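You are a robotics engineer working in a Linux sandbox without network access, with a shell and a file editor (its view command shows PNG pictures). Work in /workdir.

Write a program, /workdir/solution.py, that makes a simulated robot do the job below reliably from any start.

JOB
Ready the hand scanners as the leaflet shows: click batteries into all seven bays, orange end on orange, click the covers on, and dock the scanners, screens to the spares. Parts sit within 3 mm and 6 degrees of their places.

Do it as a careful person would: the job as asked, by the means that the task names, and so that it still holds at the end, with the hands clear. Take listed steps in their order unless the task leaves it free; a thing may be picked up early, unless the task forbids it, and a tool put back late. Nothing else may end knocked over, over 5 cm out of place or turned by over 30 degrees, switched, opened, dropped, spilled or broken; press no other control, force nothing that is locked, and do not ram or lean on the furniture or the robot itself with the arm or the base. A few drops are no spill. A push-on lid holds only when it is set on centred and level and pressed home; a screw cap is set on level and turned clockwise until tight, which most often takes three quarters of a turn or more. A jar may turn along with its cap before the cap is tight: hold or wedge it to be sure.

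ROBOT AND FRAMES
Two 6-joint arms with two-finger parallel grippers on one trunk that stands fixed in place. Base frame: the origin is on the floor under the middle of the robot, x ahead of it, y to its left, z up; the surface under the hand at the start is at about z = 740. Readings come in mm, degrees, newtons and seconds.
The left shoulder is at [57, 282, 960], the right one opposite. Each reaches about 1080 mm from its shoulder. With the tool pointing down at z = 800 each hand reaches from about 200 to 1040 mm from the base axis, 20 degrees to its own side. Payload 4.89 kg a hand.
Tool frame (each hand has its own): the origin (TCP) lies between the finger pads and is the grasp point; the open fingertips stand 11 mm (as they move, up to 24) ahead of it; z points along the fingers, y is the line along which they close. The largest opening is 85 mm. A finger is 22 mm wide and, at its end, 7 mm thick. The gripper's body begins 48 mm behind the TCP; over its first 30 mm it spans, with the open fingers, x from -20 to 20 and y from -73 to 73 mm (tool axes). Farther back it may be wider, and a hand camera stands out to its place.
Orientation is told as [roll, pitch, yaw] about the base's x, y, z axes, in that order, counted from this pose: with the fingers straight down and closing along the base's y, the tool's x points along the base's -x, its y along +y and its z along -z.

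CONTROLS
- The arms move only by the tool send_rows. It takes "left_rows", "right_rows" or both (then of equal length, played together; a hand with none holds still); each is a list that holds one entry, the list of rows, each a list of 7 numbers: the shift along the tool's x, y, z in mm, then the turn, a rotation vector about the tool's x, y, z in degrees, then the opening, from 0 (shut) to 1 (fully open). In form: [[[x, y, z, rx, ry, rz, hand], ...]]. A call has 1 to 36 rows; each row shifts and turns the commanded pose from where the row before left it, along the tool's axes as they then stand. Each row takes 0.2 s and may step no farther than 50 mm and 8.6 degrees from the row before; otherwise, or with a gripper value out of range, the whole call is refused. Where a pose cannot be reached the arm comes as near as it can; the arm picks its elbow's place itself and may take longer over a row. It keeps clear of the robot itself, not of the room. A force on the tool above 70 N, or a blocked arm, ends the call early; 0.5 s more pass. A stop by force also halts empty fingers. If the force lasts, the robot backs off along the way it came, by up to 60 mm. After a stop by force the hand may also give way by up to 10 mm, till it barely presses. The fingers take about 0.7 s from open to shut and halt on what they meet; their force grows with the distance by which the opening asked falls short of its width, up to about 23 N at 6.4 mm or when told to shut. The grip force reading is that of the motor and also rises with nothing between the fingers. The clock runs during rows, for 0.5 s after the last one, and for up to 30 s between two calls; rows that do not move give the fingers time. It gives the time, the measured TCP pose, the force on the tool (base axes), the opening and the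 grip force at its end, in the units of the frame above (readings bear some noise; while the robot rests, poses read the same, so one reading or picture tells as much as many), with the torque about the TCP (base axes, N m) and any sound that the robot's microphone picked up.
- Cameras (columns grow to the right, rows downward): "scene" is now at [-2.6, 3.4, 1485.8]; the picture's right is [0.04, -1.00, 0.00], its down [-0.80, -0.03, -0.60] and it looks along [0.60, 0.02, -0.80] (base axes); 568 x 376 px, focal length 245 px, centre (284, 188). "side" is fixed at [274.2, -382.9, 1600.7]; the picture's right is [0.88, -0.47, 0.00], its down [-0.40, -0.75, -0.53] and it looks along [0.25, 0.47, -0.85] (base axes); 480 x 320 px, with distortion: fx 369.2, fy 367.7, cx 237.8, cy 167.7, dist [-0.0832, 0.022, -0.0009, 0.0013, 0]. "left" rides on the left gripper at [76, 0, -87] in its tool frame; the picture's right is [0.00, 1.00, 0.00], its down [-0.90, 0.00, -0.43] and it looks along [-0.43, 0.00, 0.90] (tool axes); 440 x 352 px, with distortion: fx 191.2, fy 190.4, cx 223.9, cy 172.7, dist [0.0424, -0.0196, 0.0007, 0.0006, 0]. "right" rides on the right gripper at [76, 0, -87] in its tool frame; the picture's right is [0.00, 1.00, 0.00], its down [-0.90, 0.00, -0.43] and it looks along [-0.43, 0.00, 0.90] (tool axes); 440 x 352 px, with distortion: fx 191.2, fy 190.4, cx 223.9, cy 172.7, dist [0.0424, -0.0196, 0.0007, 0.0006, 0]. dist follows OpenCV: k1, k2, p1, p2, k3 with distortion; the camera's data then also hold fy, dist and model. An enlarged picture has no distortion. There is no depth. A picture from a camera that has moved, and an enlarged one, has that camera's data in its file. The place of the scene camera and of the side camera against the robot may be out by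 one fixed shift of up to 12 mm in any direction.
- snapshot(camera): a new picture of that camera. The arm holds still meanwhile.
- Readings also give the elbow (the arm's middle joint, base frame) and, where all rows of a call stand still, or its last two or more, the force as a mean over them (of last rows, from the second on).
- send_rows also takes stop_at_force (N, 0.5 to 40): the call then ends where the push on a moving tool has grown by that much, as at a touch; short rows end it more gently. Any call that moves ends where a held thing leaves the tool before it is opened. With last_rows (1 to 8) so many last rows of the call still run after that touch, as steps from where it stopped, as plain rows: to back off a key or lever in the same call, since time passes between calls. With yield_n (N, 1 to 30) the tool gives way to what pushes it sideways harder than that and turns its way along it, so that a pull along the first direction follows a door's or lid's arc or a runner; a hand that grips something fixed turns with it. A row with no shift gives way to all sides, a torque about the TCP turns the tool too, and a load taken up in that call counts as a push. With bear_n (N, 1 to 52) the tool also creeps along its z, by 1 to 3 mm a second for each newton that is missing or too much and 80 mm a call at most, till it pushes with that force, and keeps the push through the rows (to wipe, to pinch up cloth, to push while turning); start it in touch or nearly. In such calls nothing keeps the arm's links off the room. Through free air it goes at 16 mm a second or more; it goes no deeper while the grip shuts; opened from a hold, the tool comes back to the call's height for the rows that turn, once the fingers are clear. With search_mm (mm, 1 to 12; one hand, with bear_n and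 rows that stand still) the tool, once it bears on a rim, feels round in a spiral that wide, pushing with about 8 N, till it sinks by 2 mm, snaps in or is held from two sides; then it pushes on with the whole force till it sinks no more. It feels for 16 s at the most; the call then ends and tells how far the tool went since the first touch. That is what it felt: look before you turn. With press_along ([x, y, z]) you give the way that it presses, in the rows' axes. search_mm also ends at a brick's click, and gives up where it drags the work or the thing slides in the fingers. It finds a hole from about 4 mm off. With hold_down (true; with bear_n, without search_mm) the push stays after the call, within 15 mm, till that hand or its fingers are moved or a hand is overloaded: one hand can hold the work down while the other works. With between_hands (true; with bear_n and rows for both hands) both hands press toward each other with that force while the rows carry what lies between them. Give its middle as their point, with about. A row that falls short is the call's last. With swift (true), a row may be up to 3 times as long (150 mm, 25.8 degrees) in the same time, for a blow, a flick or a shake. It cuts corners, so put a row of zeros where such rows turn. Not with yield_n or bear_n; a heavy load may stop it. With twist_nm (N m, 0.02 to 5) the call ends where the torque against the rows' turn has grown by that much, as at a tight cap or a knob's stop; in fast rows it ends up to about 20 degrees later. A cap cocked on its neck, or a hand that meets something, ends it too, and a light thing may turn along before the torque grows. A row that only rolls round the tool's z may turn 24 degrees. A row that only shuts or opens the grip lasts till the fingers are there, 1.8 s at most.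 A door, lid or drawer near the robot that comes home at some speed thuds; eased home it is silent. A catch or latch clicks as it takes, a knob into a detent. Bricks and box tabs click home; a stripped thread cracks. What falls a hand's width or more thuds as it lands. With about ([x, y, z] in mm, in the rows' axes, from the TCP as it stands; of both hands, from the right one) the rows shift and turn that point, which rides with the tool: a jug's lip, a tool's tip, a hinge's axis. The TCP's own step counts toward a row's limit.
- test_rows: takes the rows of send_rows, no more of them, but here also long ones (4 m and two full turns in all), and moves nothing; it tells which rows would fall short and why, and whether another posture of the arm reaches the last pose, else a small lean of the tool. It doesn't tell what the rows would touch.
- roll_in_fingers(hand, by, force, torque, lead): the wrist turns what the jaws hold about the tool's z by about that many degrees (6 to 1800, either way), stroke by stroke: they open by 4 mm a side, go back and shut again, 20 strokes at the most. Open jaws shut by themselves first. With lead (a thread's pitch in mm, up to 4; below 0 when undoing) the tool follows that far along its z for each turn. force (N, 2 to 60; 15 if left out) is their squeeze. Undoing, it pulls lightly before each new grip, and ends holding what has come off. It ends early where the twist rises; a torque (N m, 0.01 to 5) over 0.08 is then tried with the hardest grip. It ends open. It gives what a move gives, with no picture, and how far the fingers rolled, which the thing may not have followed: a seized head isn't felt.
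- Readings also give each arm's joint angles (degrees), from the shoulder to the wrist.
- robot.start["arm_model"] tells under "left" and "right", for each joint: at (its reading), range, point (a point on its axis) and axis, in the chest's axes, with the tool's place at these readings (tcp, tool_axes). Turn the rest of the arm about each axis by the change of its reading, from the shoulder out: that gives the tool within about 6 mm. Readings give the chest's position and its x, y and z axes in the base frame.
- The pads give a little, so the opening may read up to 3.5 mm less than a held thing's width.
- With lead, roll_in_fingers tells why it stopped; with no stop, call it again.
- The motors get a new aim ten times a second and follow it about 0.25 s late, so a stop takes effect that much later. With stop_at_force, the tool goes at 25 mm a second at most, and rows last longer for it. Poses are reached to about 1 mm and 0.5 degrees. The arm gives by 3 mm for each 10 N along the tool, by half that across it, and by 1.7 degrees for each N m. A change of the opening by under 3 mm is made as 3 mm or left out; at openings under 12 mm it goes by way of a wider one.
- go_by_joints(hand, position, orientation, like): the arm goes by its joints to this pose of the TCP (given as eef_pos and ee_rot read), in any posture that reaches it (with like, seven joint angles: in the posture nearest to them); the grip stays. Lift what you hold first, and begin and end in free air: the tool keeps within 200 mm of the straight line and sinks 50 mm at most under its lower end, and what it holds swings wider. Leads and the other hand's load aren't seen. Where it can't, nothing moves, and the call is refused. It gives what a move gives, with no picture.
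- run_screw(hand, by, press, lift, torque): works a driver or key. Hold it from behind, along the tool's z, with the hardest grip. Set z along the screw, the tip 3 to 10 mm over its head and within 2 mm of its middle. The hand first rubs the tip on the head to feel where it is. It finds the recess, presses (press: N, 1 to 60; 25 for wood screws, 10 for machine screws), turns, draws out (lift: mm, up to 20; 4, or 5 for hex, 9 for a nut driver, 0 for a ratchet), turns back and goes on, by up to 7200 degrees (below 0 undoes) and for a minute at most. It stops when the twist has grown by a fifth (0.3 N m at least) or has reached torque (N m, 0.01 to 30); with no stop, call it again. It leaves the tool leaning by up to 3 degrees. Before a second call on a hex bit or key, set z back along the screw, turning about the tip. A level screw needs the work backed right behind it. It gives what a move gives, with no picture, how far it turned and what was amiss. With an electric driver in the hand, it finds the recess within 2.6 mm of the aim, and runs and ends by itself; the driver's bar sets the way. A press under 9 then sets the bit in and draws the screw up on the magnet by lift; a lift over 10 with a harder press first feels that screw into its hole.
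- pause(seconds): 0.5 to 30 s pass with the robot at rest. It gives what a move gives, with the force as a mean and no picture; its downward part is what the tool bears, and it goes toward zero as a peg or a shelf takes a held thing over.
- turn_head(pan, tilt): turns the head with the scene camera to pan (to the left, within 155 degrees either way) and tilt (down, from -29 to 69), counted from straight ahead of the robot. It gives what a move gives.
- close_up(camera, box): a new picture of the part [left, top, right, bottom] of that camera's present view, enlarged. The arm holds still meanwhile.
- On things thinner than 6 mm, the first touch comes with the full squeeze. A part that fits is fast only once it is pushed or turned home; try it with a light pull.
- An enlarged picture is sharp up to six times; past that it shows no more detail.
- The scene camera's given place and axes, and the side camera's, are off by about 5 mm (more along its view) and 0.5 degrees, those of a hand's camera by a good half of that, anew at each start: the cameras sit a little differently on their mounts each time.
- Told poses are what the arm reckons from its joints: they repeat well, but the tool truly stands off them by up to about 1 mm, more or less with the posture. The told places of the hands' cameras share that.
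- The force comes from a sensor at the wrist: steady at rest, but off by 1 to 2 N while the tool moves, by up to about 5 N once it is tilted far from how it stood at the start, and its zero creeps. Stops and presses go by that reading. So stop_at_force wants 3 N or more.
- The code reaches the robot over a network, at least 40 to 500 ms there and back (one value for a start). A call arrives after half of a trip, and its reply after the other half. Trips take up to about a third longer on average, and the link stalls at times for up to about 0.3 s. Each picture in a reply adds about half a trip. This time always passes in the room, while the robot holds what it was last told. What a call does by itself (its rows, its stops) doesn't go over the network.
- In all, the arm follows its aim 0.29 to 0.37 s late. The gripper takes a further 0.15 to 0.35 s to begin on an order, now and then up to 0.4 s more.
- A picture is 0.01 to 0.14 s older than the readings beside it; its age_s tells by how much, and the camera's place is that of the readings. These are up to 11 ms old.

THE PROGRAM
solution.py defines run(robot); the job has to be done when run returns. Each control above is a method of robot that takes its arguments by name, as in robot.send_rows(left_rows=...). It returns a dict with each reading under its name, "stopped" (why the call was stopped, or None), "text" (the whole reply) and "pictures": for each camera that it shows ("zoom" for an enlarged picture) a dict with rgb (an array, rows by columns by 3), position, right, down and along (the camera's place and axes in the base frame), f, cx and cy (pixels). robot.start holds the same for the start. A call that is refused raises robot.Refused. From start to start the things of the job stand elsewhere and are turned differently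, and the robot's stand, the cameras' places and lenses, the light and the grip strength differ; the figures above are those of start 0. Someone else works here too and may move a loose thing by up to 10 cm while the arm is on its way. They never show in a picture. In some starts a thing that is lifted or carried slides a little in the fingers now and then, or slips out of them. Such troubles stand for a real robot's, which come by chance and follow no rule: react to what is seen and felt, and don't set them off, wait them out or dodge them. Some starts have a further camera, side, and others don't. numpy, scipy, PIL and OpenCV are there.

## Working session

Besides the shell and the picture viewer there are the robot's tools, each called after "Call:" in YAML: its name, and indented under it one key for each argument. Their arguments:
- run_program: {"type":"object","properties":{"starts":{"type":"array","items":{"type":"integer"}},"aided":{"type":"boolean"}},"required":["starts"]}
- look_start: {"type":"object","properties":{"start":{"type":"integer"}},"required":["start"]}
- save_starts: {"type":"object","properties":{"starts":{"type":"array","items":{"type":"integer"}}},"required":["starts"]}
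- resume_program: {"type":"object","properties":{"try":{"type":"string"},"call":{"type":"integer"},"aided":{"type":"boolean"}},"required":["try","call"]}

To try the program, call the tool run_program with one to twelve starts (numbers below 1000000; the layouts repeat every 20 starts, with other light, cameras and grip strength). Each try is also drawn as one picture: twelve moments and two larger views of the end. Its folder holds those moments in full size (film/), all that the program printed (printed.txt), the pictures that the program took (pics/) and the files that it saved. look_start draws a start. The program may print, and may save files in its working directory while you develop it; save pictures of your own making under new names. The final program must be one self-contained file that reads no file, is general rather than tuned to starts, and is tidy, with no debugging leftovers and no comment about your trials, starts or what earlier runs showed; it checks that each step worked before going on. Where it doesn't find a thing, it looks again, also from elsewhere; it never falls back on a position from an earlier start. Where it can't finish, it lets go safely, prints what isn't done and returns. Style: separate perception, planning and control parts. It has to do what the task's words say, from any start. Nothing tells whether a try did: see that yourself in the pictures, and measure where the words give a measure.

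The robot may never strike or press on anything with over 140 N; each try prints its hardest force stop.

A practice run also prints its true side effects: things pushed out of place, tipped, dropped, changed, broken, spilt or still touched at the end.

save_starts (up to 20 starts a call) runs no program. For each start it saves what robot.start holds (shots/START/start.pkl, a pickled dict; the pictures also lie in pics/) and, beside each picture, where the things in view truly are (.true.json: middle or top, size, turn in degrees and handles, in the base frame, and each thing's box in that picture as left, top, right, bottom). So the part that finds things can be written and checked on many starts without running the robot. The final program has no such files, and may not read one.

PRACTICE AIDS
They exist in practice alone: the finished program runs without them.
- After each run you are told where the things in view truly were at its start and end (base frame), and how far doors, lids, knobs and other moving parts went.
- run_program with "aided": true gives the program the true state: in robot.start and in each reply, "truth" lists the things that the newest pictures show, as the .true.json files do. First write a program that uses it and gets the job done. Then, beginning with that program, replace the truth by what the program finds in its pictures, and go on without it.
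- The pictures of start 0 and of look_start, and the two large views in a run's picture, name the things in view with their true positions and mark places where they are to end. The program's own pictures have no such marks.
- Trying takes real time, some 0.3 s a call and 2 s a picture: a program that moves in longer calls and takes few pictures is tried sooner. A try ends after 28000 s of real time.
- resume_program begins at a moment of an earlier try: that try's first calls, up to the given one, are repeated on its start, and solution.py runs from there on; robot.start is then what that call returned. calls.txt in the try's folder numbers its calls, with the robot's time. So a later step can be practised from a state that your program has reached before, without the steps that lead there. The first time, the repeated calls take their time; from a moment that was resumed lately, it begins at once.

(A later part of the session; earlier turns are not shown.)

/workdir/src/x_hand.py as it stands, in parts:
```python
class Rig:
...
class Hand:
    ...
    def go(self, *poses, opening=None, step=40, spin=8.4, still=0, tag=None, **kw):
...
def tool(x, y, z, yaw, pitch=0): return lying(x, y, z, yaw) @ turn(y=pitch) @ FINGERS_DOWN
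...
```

```bash
cd /workdir && cat > src/e4.py <<'EOF'

def run(robot):
    import pickle
    rig = Rig(robot); L, R = rig.hands['left'], rig.hands['right']
    L.go(tool(400, 640, 1020, 0)); R.go(tool(400, -640, 1020, 0))
    robot.turn_head(pan=0, tilt=51)
    tiles = [[robot.close_up(camera='scene', box=[l, t, l + 142, t + 94])['pictures']['zoom'] for l in (71, 213, 355)] for t in (94, 188)]
    print([[(p['rgb'].shape, p['f'], p['cx'], p['cy']) for p in row] for row in tiles])
    pic = dict(tiles[0][0], rgb=np.vstack([np.hstack([p['rgb'] for p in row]) for row in tiles]))
    pickle.dump(pic, open('survey.pkl', 'wb')); cv2.imwrite('survey.png', pic['rgb'][..., ::-1])
EOF
cd src && cat a_head.py b_percept.py x_hand.py e4.py > ../solution.py
```

```text
(no output)
```

Call:
run_program:
  starts: [0,1,2,3,4,5,6,7,8,9]

```text
start 0: the program ran to its end; ended at 11 s after 9 calls; force stops 0; side effects: none; picture: runs/007_start0/film.png
truly, at the start (base frame, mm): charging cradle middle [639.0, 105.0, 762.0], turned -94.0 degrees; hand scanner middle [455.0, 322.0, 751.0], turned 59.0 degrees; hand scanner middle [439.0, 205.0, 751.0], turned -94.0 degrees; hand scanner middle [447.0, 124.0, 751.0], turned -88.0 degrees; scanner battery middle [647.0, -236.0, 746.0], turned -64.0 degrees; scanner battery middle [379.0, -88.0, 746.0], turned 169.0 degrees; scanner battery middle [561.0, -159.0, 746.0], turned 38.0 degrees; scanner battery middle [688.0, -144.0, 746.0], turned 84.0 degrees; scanner battery middle [485.0, 21.0, 746.0], turned 102.0 degrees; scanner battery middle [469.0, -96.0, 746.0], turned 47.0 degrees; scanner battery middle [425.0, -210.0, 746.0], turned -178.0 degrees; battery cover middle [586.0, 400.0, 746.0],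 turned -87.0 degrees; battery cover middle [795.0, 296.0, 746.0], turned -41.0 degrees; battery cover middle [396.0, 8.0, 746.0], turned 144.0 degrees; red end stop middle [585.0, 480.0, 771.0], turned 0.0 degrees; bearing block middle [517.0, 460.0, 751.0], turned -90.0 degrees
truly, at the end (base frame, mm): charging cradle middle [639.0, 105.0, 762.0], turned -94.0 degrees; hand scanner middle [455.0, 322.0, 751.0], turned 59.0 degrees; hand scanner middle [439.0, 205.0, 751.0], turned -94.0 degrees; hand scanner middle [447.0, 124.0, 751.0], turned -88.0 degrees; scanner battery middle [647.0, -236.0, 746.0], turned -64.0 degrees; scanner battery middle [379.0, -88.0, 746.0], turned 169.0 degrees; scanner battery middle [561.0, -159.0, 746.0], turned 38.0 degrees; scanner battery middle [688.0, -144.0, 746.0], turned 84.0 degrees; scanner battery middle [485.0, 21.0, 746.0], turned 102.0 degrees; scanner battery middle [469.0, -96.0, 746.0], turned 47.0 degrees; scanner battery middle [425.0, -210.0, 746.0], turned -178.0 degrees; battery cover middle [586.0, 400.0, 746.0], turned -87.0 degrees; battery cover middle [795.0, 296.0, 746.0], turned -41.0 degrees; battery cover middle [396.0, 8.0, 746.0], turned 144.0 degrees; short divider middle [509.0, -605.0, 775.0], turned -90.0 degrees; bearing block middle [405.0, 570.0, 751.0], turned -93.0 degrees
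[[((376, 568, 3), 978.2, 852.0, 376.0), ((376, 568, 3), 978.2, 284.0, 376.0), ((376, 568, 3), 978.2, -284.0, 376.0)], [((376, 568, 3), 978.2, 852.0, 0.0), ((376, 568, 3), 978.2, 284.0, 0.0), ((376, 568, 3), 978.2, -284.0, 0.0)]]

start 1: the program ran to its end; ended at 11 s after 9 calls; force stops 0; side effects: none; picture: runs/007_start1/film.png
truly, at the start (base frame, mm): charging cradle middle [712.0, -33.0, 762.0], turned -79.0 degrees; hand scanner middle [620.0, 305.0, 751.0], turned -3.0 degrees; hand scanner middle [482.0, 211.0, 751.0], turned -87.0 degrees; hand scanner middle [507.0, 118.0, 751.0], turned -94.0 degrees; scanner battery middle [435.0, 10.0, 746.0], turned 81.0 degrees; scanner battery middle [563.0, -131.0, 746.0], turned -96.0 degrees; scanner battery middle [558.0, -232.0, 746.0], turned -137.0 degrees; scanner battery middle [764.0, -236.0, 746.0], turned -88.0 degrees; scanner battery middle [480.0, -59.0, 746.0], turned 124.0 degrees; scanner battery middle [473.0, -134.0, 746.0], turned -89.0 degrees; scanner battery middle [466.0, -215.0, 746.0], turned -62.0 degrees; battery cover middle [758.0, 263.0, 746.0], turned -79.0 degrees; battery cover middle [645.0, 168.0, 746.0], turned -154.0 degrees; battery cover middle [519.0, 33.0, 746.0], turned -94.0 degrees; bearing block middle [511.0, 460.0, 751.0], turned -92.0 degrees; bearing block middle [567.0, 460.0, 751.0], turned -90.0 degrees
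truly, at the end (base frame, mm): charging cradle middle [712.0, -33.0, 762.0], turned -79.0 degrees; hand scanner middle [620.0, 305.0, 751.0], turned -3.0 degrees; hand scanner middle [482.0, 211.0, 751.0], turned -87.0 degrees; hand scanner middle [507.0, 118.0, 751.0], turned -94.0 degrees; scanner battery middle [435.0, 10.0, 746.0], turned 81.0 degrees; scanner battery middle [563.0, -131.0, 746.0], turned -96.0 degrees; scanner battery middle [558.0, -232.0, 746.0], turned -137.0 degrees; scanner battery middle [764.0, -236.0, 746.0], turned -88.0 degrees; scanner battery middle [480.0, -59.0, 746.0], turned 124.0 degrees; scanner battery middle [473.0, -134.0, 746.0], turned -89.0 degrees; scanner battery middle [466.0, -215.0, 746.0], turned -62.0 degrees; battery cover middle [758.0, 263.0, 746.0], turned -79.0 degrees; battery cover middle [645.0, 168.0, 746.0], turned -154.0 degrees; battery cover middle [519.0, 33.0, 746.0], turned -94.0 degrees; bearing block middle [455.0, 570.0, 751.0], turned -93.0 degrees; short divider middle [559.0, -605.0, 775.0], turned -90.0 degrees
[[((376, 568, 3), 1171.9, 852.0, 376.0), ((376, 568, 3), 1171.9, 284.0, 376.0), ((376, 568, 3), 1171.9, -284.0, 376.0)], [((376, 568, 3), 1171.9, 852.0, 0.0), ((376, 568, 3), 1171.9, 284.0, 0.0), ((376, 568, 3), 1171.9, -284.0, 0.0)]]

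start 2: the program ran to its end; ended at 8 s after 9 calls; force stops 0; side effects: none; picture: runs/007_start2/film.png
truly, at the start (base frame, mm): charging cradle middle [695.0, -1.0, 762.0], turned -84.0 degrees; hand scanner middle [511.0, 307.0, 751.0], turned -87.0 degrees; hand scanner middle [505.0, 199.0, 751.0], turned -85.0 degrees; hand scanner middle [498.0, 120.0, 751.0], turned -89.0 degrees; scanner battery middle [799.0, -219.0, 746.0], turned 35.0 degrees; scanner battery middle [540.0, 22.0, 746.0], turned -32.0 degrees; scanner battery middle [622.0, -258.0, 746.0], turned -9.0 degrees; scanner battery middle [549.0, -229.0, 746.0], turned 156.0 degrees; scanner battery middle [437.0, -70.0, 746.0], turned -71.0 degrees; scanner battery middle [450.0, -139.0, 746.0], turned -86.0 degrees; scanner battery middle [527.0, -146.0, 746.0], turned -92.0 degrees; battery cover middle [648.0, 272.0, 746.0], turned 107.0 degrees; battery cover middle [558.0, 402.0, 746.0], turned -76.0 degrees; battery cover middle [445.0, 29.0, 746.0], turned -115.0 degrees; red end stop middle [635.0, 480.0, 771.0], turned 0.0 degrees; track thumb nut middle [709.0, 460.0, 756.0], turned -90.0 degrees
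truly, at the end (base frame, mm): charging cradle middle [695.0, -1.0, 762.0], turned -84.0 degrees; hand scanner middle [511.0, 307.0, 751.0], turned -87.0 degrees; hand scanner middle [505.0, 199.0, 751.0], turned -85.0 degrees; hand scanner middle [498.0, 120.0, 751.0], turned -89.0 degrees; scanner battery middle [799.0, -219.0, 746.0], turned 35.0 degrees; scanner battery middle [540.0, 22.0, 746.0], turned -32.0 degrees; scanner battery middle [622.0, -258.0, 746.0], turned -9.0 degrees; scanner battery middle [549.0, -229.0, 746.0], turned 156.0 degrees; scanner battery middle [437.0, -70.0, 746.0], turned -71.0 degrees; scanner battery middle [450.0, -139.0, 746.0], turned -86.0 degrees; scanner battery middle [527.0, -146.0, 746.0], turned -92.0 degrees; battery cover middle [648.0, 272.0, 746.0], turned 107.0 degrees; battery cover middle [558.0, 402.0, 746.0], turned -76.0 degrees; battery cover middle [445.0, 29.0, 746.0], turned -115.0 degrees; bearing block middle [455.0, 570.0, 751.0], turned -93.0 degrees; short divider middle [559.0, -605.0, 775.0], turned -90.0 degrees
[[((376, 568, 3), 1004.6, 852.0, 376.0), ((376, 568, 3), 1004.6, 284.0, 376.0), ((376, 568, 3), 1004.6, -284.0, 376.0)], [((376, 568, 3), 1004.6, 852.0, 0.0), ((376, 568, 3), 1004.6, 284.0, 0.0), ((376, 568, 3), 1004.6, -284.0, 0.0)]]

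start 3: the program ran to its end; ended at 8 s after 9 calls; force stops 0; side effects: none; picture: runs/007_start3/film.png
truly, at the start (base frame, mm): charging cradle middle [714.0, 49.0, 762.0], turned -83.0 degrees; hand scanner middle [547.0, 368.0, 751.0], turned -70.0 degrees; hand scanner middle [470.0, 241.0, 751.0], turned 78.0 degrees; hand scanner middle [528.0, 144.0, 751.0], turned -93.0 degrees; scanner battery middle [523.0, -85.0, 746.0], turned -98.0 degrees; scanner battery middle [574.0, -166.0, 746.0], turned -112.0 degrees; scanner battery middle [666.0, -252.0, 746.0], turned 171.0 degrees; scanner battery middle [737.0, -170.0, 746.0], turned 38.0 degrees; scanner battery middle [463.0, -196.0, 746.0], turned -29.0 degrees; scanner battery middle [438.0, -2.0, 746.0], turned -2.0 degrees; scanner battery middle [652.0, -154.0, 746.0], turned -160.0 degrees; battery cover middle [714.0, 331.0, 746.0], turned 73.0 degrees; battery cover middle [603.0, 263.0, 746.0], turned 129.0 degrees; battery cover middle [536.0, 39.0, 746.0], turned 50.0 degrees; bearing block middle [511.0, 460.0, 751.0], turned -92.0 degrees; bearing block middle [455.0, 460.0, 751.0], turned -87.0 degrees
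truly, at the end (base frame, mm): charging cradle middle [714.0, 49.0, 762.0], turned -83.0 degrees; hand scanner middle [547.0, 368.0, 751.0], turned -70.0 degrees; hand scanner middle [470.0, 241.0, 751.0], turned 78.0 degrees; hand scanner middle [528.0, 144.0, 751.0], turned -93.0 degrees; scanner battery middle [523.0, -85.0, 746.0], turned -98.0 degrees; scanner battery middle [574.0, -166.0, 746.0], turned -112.0 degrees; scanner battery middle [666.0, -252.0, 746.0], turned 171.0 degrees; scanner battery middle [737.0, -170.0, 746.0], turned 38.0 degrees; scanner battery middle [463.0, -196.0, 746.0], turned -29.0 degrees; scanner battery middle [438.0, -2.0, 746.0], turned -2.0 degrees; scanner battery middle [652.0, -154.0, 746.0], turned -160.0 degrees; battery cover middle [714.0, 331.0, 746.0], turned 73.0 degrees; battery cover middle [603.0, 263.0, 746.0], turned 129.0 degrees; battery cover middle [536.0, 39.0, 746.0], turned 50.0 degrees; bearing block middle [455.0, 570.0, 751.0], turned -93.0 degrees; short divider middle [559.0, -605.0, 775.0], turned -90.0 degrees
[[((376, 568, 3), 879.1, 852.0, 376.0), ((376, 568, 3), 879.1, 284.0, 376.0), ((376, 568, 3), 879.1, -284.0, 376.0)], [((376, 568, 3), 879.1, 852.0, 0.0), ((376, 568, 3), 879.1, 284.0, 0.0), ((376, 568, 3), 879.1, -284.0, 0.0)]]

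start 4: the program ran to its end; ended at 9 s after 9 calls; force stops 0; side effects: none; picture: runs/007_start4/film.png
truly, at the start (base frame, mm): charging cradle middle [726.0, -26.0, 762.0], turned -85.0 degrees; hand scanner middle [527.0, 281.0, 751.0], turned -116.0 degrees; hand scanner middle [501.0, 151.0, 751.0], turned -90.0 degrees; hand scanner middle [524.0, 59.0, 751.0], turned -89.0 degrees; scanner battery middle [537.0, -111.0, 746.0], turned -111.0 degrees; scanner battery middle [647.0, -251.0, 746.0], turned -19.0 degrees; scanner battery middle [546.0, -278.0, 746.0], turned -111.0 degrees; scanner battery middle [760.0, -227.0, 746.0], turned -25.0 degrees; scanner battery middle [557.0, -213.0, 746.0], turned -97.0 degrees; scanner battery middle [429.0, -148.0, 746.0], turned 148.0 degrees; scanner battery middle [457.0, -251.0, 746.0], turned 129.0 degrees; battery cover middle [530.0, -27.0, 746.0], turned 135.0 degrees; battery cover middle [658.0, 219.0, 746.0], turned 168.0 degrees; battery cover middle [436.0, -61.0, 746.0], turned 88.0 degrees; bearing block middle [511.0, 410.0, 751.0], turned -92.0 degrees; bearing block middle [567.0, 410.0, 751.0], turned -90.0 degrees
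truly, at the end (base frame, mm): charging cradle middle [726.0, -26.0, 762.0], turned -85.0 degrees; hand scanner middle [527.0, 281.0, 751.0], turned -116.0 degrees; hand scanner middle [501.0, 151.0, 751.0], turned -90.0 degrees; hand scanner middle [524.0, 59.0, 751.0], turned -89.0 degrees; scanner battery middle [537.0, -111.0, 746.0], turned -111.0 degrees; scanner battery middle [647.0, -251.0, 746.0], turned -19.0 degrees; scanner battery middle [546.0, -278.0, 746.0], turned -111.0 degrees; scanner battery middle [760.0, -227.0, 746.0], turned -25.0 degrees; scanner battery middle [557.0, -213.0, 746.0], turned -97.0 degrees; scanner battery middle [429.0, -148.0, 746.0], turned 148.0 degrees; scanner battery middle [457.0, -251.0, 746.0], turned 129.0 degrees; battery cover middle [530.0, -27.0, 746.0], turned 135.0 degrees; battery cover middle [658.0, 219.0, 746.0], turned 168.0 degrees; battery cover middle [436.0, -61.0, 746.0], turned 88.0 degrees; guide rail middle [447.0, 720.0, 751.0], turned -90.0 degrees; short divider middle [559.0, -655.0, 775.0], turned -90.0 degrees
[[((376, 568, 3), 1078.0, 852.0, 376.0), ((376, 568, 3), 1078.0, 284.0, 376.0), ((376, 568, 3), 1078.0, -284.0, 376.0)], [((376, 568, 3), 1078.0, 852.0, 0.0), ((376, 568, 3), 1078.0, 284.0, 0.0), ((376, 568, 3), 1078.0, -284.0, 0.0)]]

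start 5: the program ran to its end; ended at 9 s after 9 calls; force stops 0; side effects: none; picture: runs/007_start5/film.png
truly, at the start (base frame, mm): charging cradle middle [707.0, -59.0, 762.0], turned -80.0 degrees; hand scanner middle [486.0, 239.0, 751.0], turned 153.0 degrees; hand scanner middle [509.0, 104.0, 751.0], turned -87.0 degrees; hand scanner middle [486.0, 9.0, 751.0], turned -94.0 degrees; scanner battery middle [742.0, -259.0, 746.0], turned 170.0 degrees; scanner battery middle [440.0, -91.0, 746.0], turned -117.0 degrees; scanner battery middle [569.0, -288.0, 746.0], turned -44.0 degrees; scanner battery middle [651.0, -284.0, 746.0], turned 138.0 degrees; scanner battery middle [456.0, -270.0, 746.0], turned -129.0 degrees; scanner battery middle [548.0, -74.0, 746.0], turned 94.0 degrees; scanner battery middle [539.0, -160.0, 746.0], turned -92.0 degrees; battery cover middle [773.0, 141.0, 746.0], turned 80.0 degrees; battery cover middle [614.0, 249.0, 746.0], turned 74.0 degrees; battery cover middle [659.0, 146.0, 746.0], turned -115.0 degrees; bearing block middle [511.0, 360.0, 751.0], turned -92.0 degrees; bearing block middle [567.0, 360.0, 751.0], turned -90.0 degrees
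truly, at the end (base frame, mm): charging cradle middle [707.0, -59.0, 762.0], turned -80.0 degrees; hand scanner middle [486.0, 239.0, 751.0], turned 153.0 degrees; hand scanner middle [509.0, 104.0, 751.0], turned -87.0 degrees; hand scanner middle [486.0, 9.0, 751.0], turned -94.0 degrees; scanner battery middle [742.0, -259.0, 746.0], turned 170.0 degrees; scanner battery middle [440.0, -91.0, 746.0], turned -117.0 degrees; scanner battery middle [569.0, -288.0, 746.0], turned -44.0 degrees; scanner battery middle [651.0, -284.0, 746.0], turned 138.0 degrees; scanner battery middle [456.0, -270.0, 746.0], turned -129.0 degrees; scanner battery middle [548.0, -74.0, 746.0], turned 94.0 degrees; scanner battery middle [539.0, -160.0, 746.0], turned -92.0 degrees; battery cover middle [773.0, 141.0, 746.0], turned 80.0 degrees; battery cover middle [614.0, 249.0, 746.0], turned 74.0 degrees; battery cover middle [659.0, 146.0, 746.0], turned -115.0 degrees; guide rail middle [447.0, 670.0, 751.0], turned -90.0 degrees; guide rail middle [513.0, 670.0, 751.0], turned -90.0 degrees
[[((376, 568, 3), 922.7, 852.0, 376.0), ((376, 568, 3), 922.7, 284.0, 376.0), ((376, 568, 3), 922.7, -284.0, 376.0)], [((376, 568, 3), 922.7, 852.0, 0.0), ((376, 568, 3), 922.7, 284.0, 0.0), ((376, 568, 3), 922.7, -284.0, 0.0)]]

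start 6: the program ran to its end; ended at 11 s after 9 calls; force stops 0; side effects: none; picture: runs/007_start6/film.png
truly, at the start (base frame, mm): charging cradle middle [678.0, 42.0, 762.0], turned -87.0 degrees; hand scanner middle [439.0, 345.0, 751.0], turned -28.0 degrees; hand scanner middle [478.0, 183.0, 751.0], turned -89.0 degrees; hand scanner middle [488.0, 41.0, 751.0], turned 75.0 degrees; scanner battery middle [519.0, -90.0, 746.0], turned 159.0 degrees; scanner battery middle [796.0, -204.0, 746.0], turned -169.0 degrees; scanner battery middle [519.0, -263.0, 746.0], turned -84.0 degrees; scanner battery middle [689.0, -189.0, 746.0], turned -6.0 degrees; scanner battery middle [538.0, -182.0, 746.0], turned -108.0 degrees; scanner battery middle [432.0, -227.0, 746.0], turned 58.0 degrees; scanner battery middle [598.0, -265.0, 746.0], turned 20.0 degrees; battery cover middle [630.0, 256.0, 746.0], turned -108.0 degrees; battery cover middle [795.0, 369.0, 746.0], turned 125.0 degrees; battery cover middle [640.0, 377.0, 746.0], turned 6.0 degrees; long divider middle [691.0, -605.0, 775.0], turned -90.0 degrees; short divider middle [647.0, -605.0, 775.0], turned -90.0 degrees
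truly, at the end (base frame, mm): charging cradle middle [678.0, 42.0, 762.0], turned -87.0 degrees; hand scanner middle [439.0, 345.0, 751.0], turned -28.0 degrees; hand scanner middle [478.0, 183.0, 751.0], turned -89.0 degrees; hand scanner middle [488.0, 41.0, 751.0], turned 75.0 degrees; scanner battery middle [519.0, -90.0, 746.0], turned 159.0 degrees; scanner battery middle [796.0, -204.0, 746.0], turned -169.0 degrees; scanner battery middle [519.0, -263.0, 746.0], turned -84.0 degrees; scanner battery middle [689.0, -189.0, 746.0], turned -6.0 degrees; scanner battery middle [538.0, -182.0, 746.0], turned -108.0 degrees; scanner battery middle [432.0, -227.0, 746.0], turned 58.0 degrees; scanner battery middle [598.0, -265.0, 746.0], turned 20.0 degrees; battery cover middle [630.0, 256.0, 746.0], turned -108.0 degrees; battery cover middle [795.0, 369.0, 746.0], turned 125.0 degrees; battery cover middle [640.0, 377.0, 746.0], turned 6.0 degrees; bearing block middle [455.0, 570.0, 751.0], turned -93.0 degrees; short divider middle [559.0, -605.0, 775.0], turned -90.0 degrees
[[((376, 568, 3), 912.9, 852.0, 376.0), ((376, 568, 3), 912.9, 284.0, 376.0), ((376, 568, 3), 912.9, -284.0, 376.0)], [((376, 568, 3), 912.9, 852.0, 0.0), ((376, 568, 3), 912.9, 284.0, 0.0), ((376, 568, 3), 912.9, -284.0, 0.0)]]

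start 7: the program ran to its end; ended at 8 s after 9 calls; force stops 0; side effects: none; picture: runs/007_start7/film.png
truly, at the start (base frame, mm): charging cradle middle [741.0, 11.0, 762.0], turned -85.0 degrees; hand scanner middle [527.0, 245.0, 751.0], turned -82.0 degrees; hand scanner middle [545.0, 161.0, 751.0], turned -92.0 degrees; hand scanner middle [547.0, 76.0, 751.0], turned -91.0 degrees; scanner battery middle [581.0, -312.0, 746.0], turned -173.0 degrees; scanner battery middle [582.0, -89.0, 746.0], turned -83.0 degrees; scanner battery middle [633.0, -214.0, 746.0], turned -12.0 degrees; scanner battery middle [794.0, -260.0, 746.0], turned -26.0 degrees; scanner battery middle [498.0, -231.0, 746.0], turned -130.0 degrees; scanner battery middle [484.0, -316.0, 746.0], turned 41.0 degrees; scanner battery middle [663.0, -314.0, 746.0], turned 98.0 degrees; battery cover middle [823.0, 219.0, 746.0], turned -86.0 degrees; battery cover middle [668.0, 343.0, 746.0], turned -1.0 degrees; battery cover middle [579.0, -7.0, 746.0], turned -107.0 degrees; bearing block middle [617.0, 410.0, 751.0], turned -90.0 degrees; red end stop middle [685.0, 430.0, 771.0], turned 0.0 degrees
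truly, at the end (base frame, mm): charging cradle middle [741.0, 11.0, 762.0], turned -85.0 degrees; hand scanner middle [527.0, 245.0, 751.0], turned -82.0 degrees; hand scanner middle [545.0, 161.0, 751.0], turned -92.0 degrees; hand scanner middle [547.0, 76.0, 751.0], turned -91.0 degrees; scanner battery middle [581.0, -312.0, 746.0], turned -173.0 degrees; scanner battery middle [582.0, -89.0, 746.0], turned -83.0 degrees; scanner battery middle [633.0, -214.0, 746.0], turned -12.0 degrees; scanner battery middle [794.0, -260.0, 746.0], turned -26.0 degrees; scanner battery middle [498.0, -231.0, 746.0], turned -130.0 degrees; scanner battery middle [484.0, -316.0, 746.0], turned 41.0 degrees; scanner battery middle [663.0, -314.0, 746.0], turned 98.0 degrees; battery cover middle [823.0, 219.0, 746.0], turned -86.0 degrees; battery cover middle [668.0, 343.0, 746.0], turned -1.0 degrees; battery cover middle [579.0, -7.0, 746.0], turned -107.0 degrees; guide rail middle [497.0, 720.0, 751.0], turned -90.0 degrees; bearing block middle [505.0, 520.0, 751.0], turned -93.0 degrees
[[((376, 568, 3), 914.6, 852.0, 376.0), ((376, 568, 3), 914.6, 284.0, 376.0), ((376, 568, 3), 914.6, -284.0, 376.0)], [((376, 568, 3), 914.6, 852.0, 0.0), ((376, 568, 3), 914.6, 284.0, 0.0), ((376, 568, 3), 914.6, -284.0, 0.0)]]

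start 8: the program ran to its end; ended at 8 s after 9 calls; force stops 0; side effects: none; picture: runs/007_start8/film.png
truly, at the start (base frame, mm): charging cradle middle [642.0, 77.0, 762.0], turned -96.0 degrees; hand scanner middle [580.0, 400.0, 751.0], turned 92.0 degrees; hand scanner middle [458.0, 280.0, 751.0], turned -82.0 degrees; hand scanner middle [450.0, 123.0, 751.0], turned -97.0 degrees; scanner battery middle [500.0, -76.0, 746.0], turned -6.0 degrees; scanner battery middle [592.0, -174.0, 746.0], turned 87.0 degrees; scanner battery middle [488.0, -210.0, 746.0], turned -115.0 degrees; scanner battery middle [669.0, -124.0, 746.0], turned -91.0 degrees; scanner battery middle [568.0, -107.0, 746.0], turned 92.0 degrees; scanner battery middle [407.0, -111.0, 746.0], turned -99.0 degrees; scanner battery middle [369.0, -183.0, 746.0], turned -123.0 degrees; battery cover middle [715.0, 283.0, 746.0], turned -17.0 degrees; battery cover middle [591.0, 295.0, 746.0], turned -29.0 degrees; battery cover middle [404.0, -19.0, 746.0], turned -137.0 degrees; track thumb nut middle [659.0, 510.0, 756.0], turned -90.0 degrees; red end stop middle [585.0, 530.0, 771.0], turned 0.0 degrees
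truly, at the end (base frame, mm): charging cradle middle [642.0, 77.0, 762.0], turned -96.0 degrees; hand scanner middle [580.0, 400.0, 751.0], turned 92.0 degrees; hand scanner middle [458.0, 280.0, 751.0], turned -82.0 degrees; hand scanner middle [450.0, 123.0, 751.0], turned -97.0 degrees; scanner battery middle [500.0, -76.0, 746.0], turned -6.0 degrees; scanner battery middle [592.0, -174.0, 746.0], turned 87.0 degrees; scanner battery middle [488.0, -210.0, 746.0], turned -115.0 degrees; scanner battery middle [669.0, -124.0, 746.0], turned -91.0 degrees; scanner battery middle [568.0, -107.0, 746.0], turned 92.0 degrees; scanner battery middle [407.0, -111.0, 746.0], turned -99.0 degrees; scanner battery middle [369.0, -183.0, 746.0], turned -123.0 degrees; battery cover middle [715.0, 283.0, 746.0], turned -17.0 degrees; battery cover middle [591.0, 295.0, 746.0], turned -29.0 degrees; battery cover middle [404.0, -19.0, 746.0], turned -137.0 degrees; bearing block middle [405.0, 620.0, 751.0], turned -93.0 degrees; bearing block middle [461.0, 620.0, 751.0], turned -91.0 degrees
[[((376, 568, 3), 935.7, 852.0, 376.0), ((376, 568, 3), 935.7, 284.0, 376.0), ((376, 568, 3), 935.7, -284.0, 376.0)], [((376, 568, 3), 935.7, 852.0, 0.0), ((376, 568, 3), 935.7, 284.0, 0.0), ((376, 568, 3), 935.7, -284.0, 0.0)]]

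start 9: the program ran to its end; ended at 7 s after 9 calls; force stops 0; side effects: none; picture: runs/007_start9/film.png
truly, at the start (base frame, mm): charging cradle middle [687.0, -57.0, 762.0], turned -89.0 degrees; hand scanner middle [503.0, 251.0, 751.0], turned 57.0 degrees; hand scanner middle [485.0, 110.0, 751.0], turned -98.0 degrees; hand scanner middle [489.0, 20.0, 751.0], turned -96.0 degrees; scanner battery middle [549.0, -108.0, 746.0], turned -77.0 degrees; scanner battery middle [558.0, -185.0, 746.0], turned -85.0 degrees; scanner battery middle [741.0, -287.0, 746.0], turned 37.0 degrees; scanner battery middle [638.0, -278.0, 746.0], turned 129.0 degrees; scanner battery middle [457.0, -168.0, 746.0], turned -85.0 degrees; scanner battery middle [461.0, -253.0, 746.0], turned -84.0 degrees; scanner battery middle [551.0, -312.0, 746.0], turned -116.0 degrees; battery cover middle [629.0, 146.0, 746.0], turned -167.0 degrees; battery cover middle [705.0, 259.0, 746.0], turned 33.0 degrees; battery cover middle [454.0, -86.0, 746.0], turned 31.0 degrees; red end stop middle [635.0, 380.0, 771.0], turned 0.0 degrees; track thumb nut middle [709.0, 360.0, 756.0], turned -90.0 degrees
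truly, at the end (base frame, mm): charging cradle middle [687.0, -57.0, 762.0], turned -89.0 degrees; hand scanner middle [503.0, 251.0, 751.0], turned 57.0 degrees; hand scanner middle [485.0, 110.0, 751.0], turned -98.0 degrees; hand scanner middle [489.0, 20.0, 751.0], turned -96.0 degrees; scanner battery middle [549.0, -108.0, 746.0], turned -77.0 degrees; scanner battery middle [558.0, -185.0, 746.0], turned -85.0 degrees; scanner battery middle [741.0, -287.0, 746.0], turned 37.0 degrees; scanner battery middle [638.0, -278.0, 746.0], turned 129.0 degrees; scanner battery middle [457.0, -168.0, 746.0], turned -85.0 degrees; scanner battery middle [461.0, -253.0, 746.0], turned -84.0 degrees; scanner battery middle [551.0, -312.0, 746.0], turned -116.0 degrees; battery cover middle [629.0, 146.0, 746.0], turned -167.0 degrees; battery cover middle [705.0, 259.0, 746.0], turned 33.0 degrees; battery cover middle [454.0, -86.0, 746.0], turned 31.0 degrees; guide rail middle [447.0, 670.0, 751.0], turned -90.0 degrees; guide rail middle [513.0, 670.0, 751.0], turned -90.0 degrees
[[((376, 568, 3), 948.0, 852.0, 376.0), ((376, 568, 3), 948.0, 284.0, 376.0), ((376, 568, 3), 948.0, -284.0, 376.0)], [((376, 568, 3), 948.0, 852.0, 0.0), ((376, 568, 3), 948.0, 284.0, 0.0), ((376, 568, 3), 948.0, -284.0, 0.0)]]
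```

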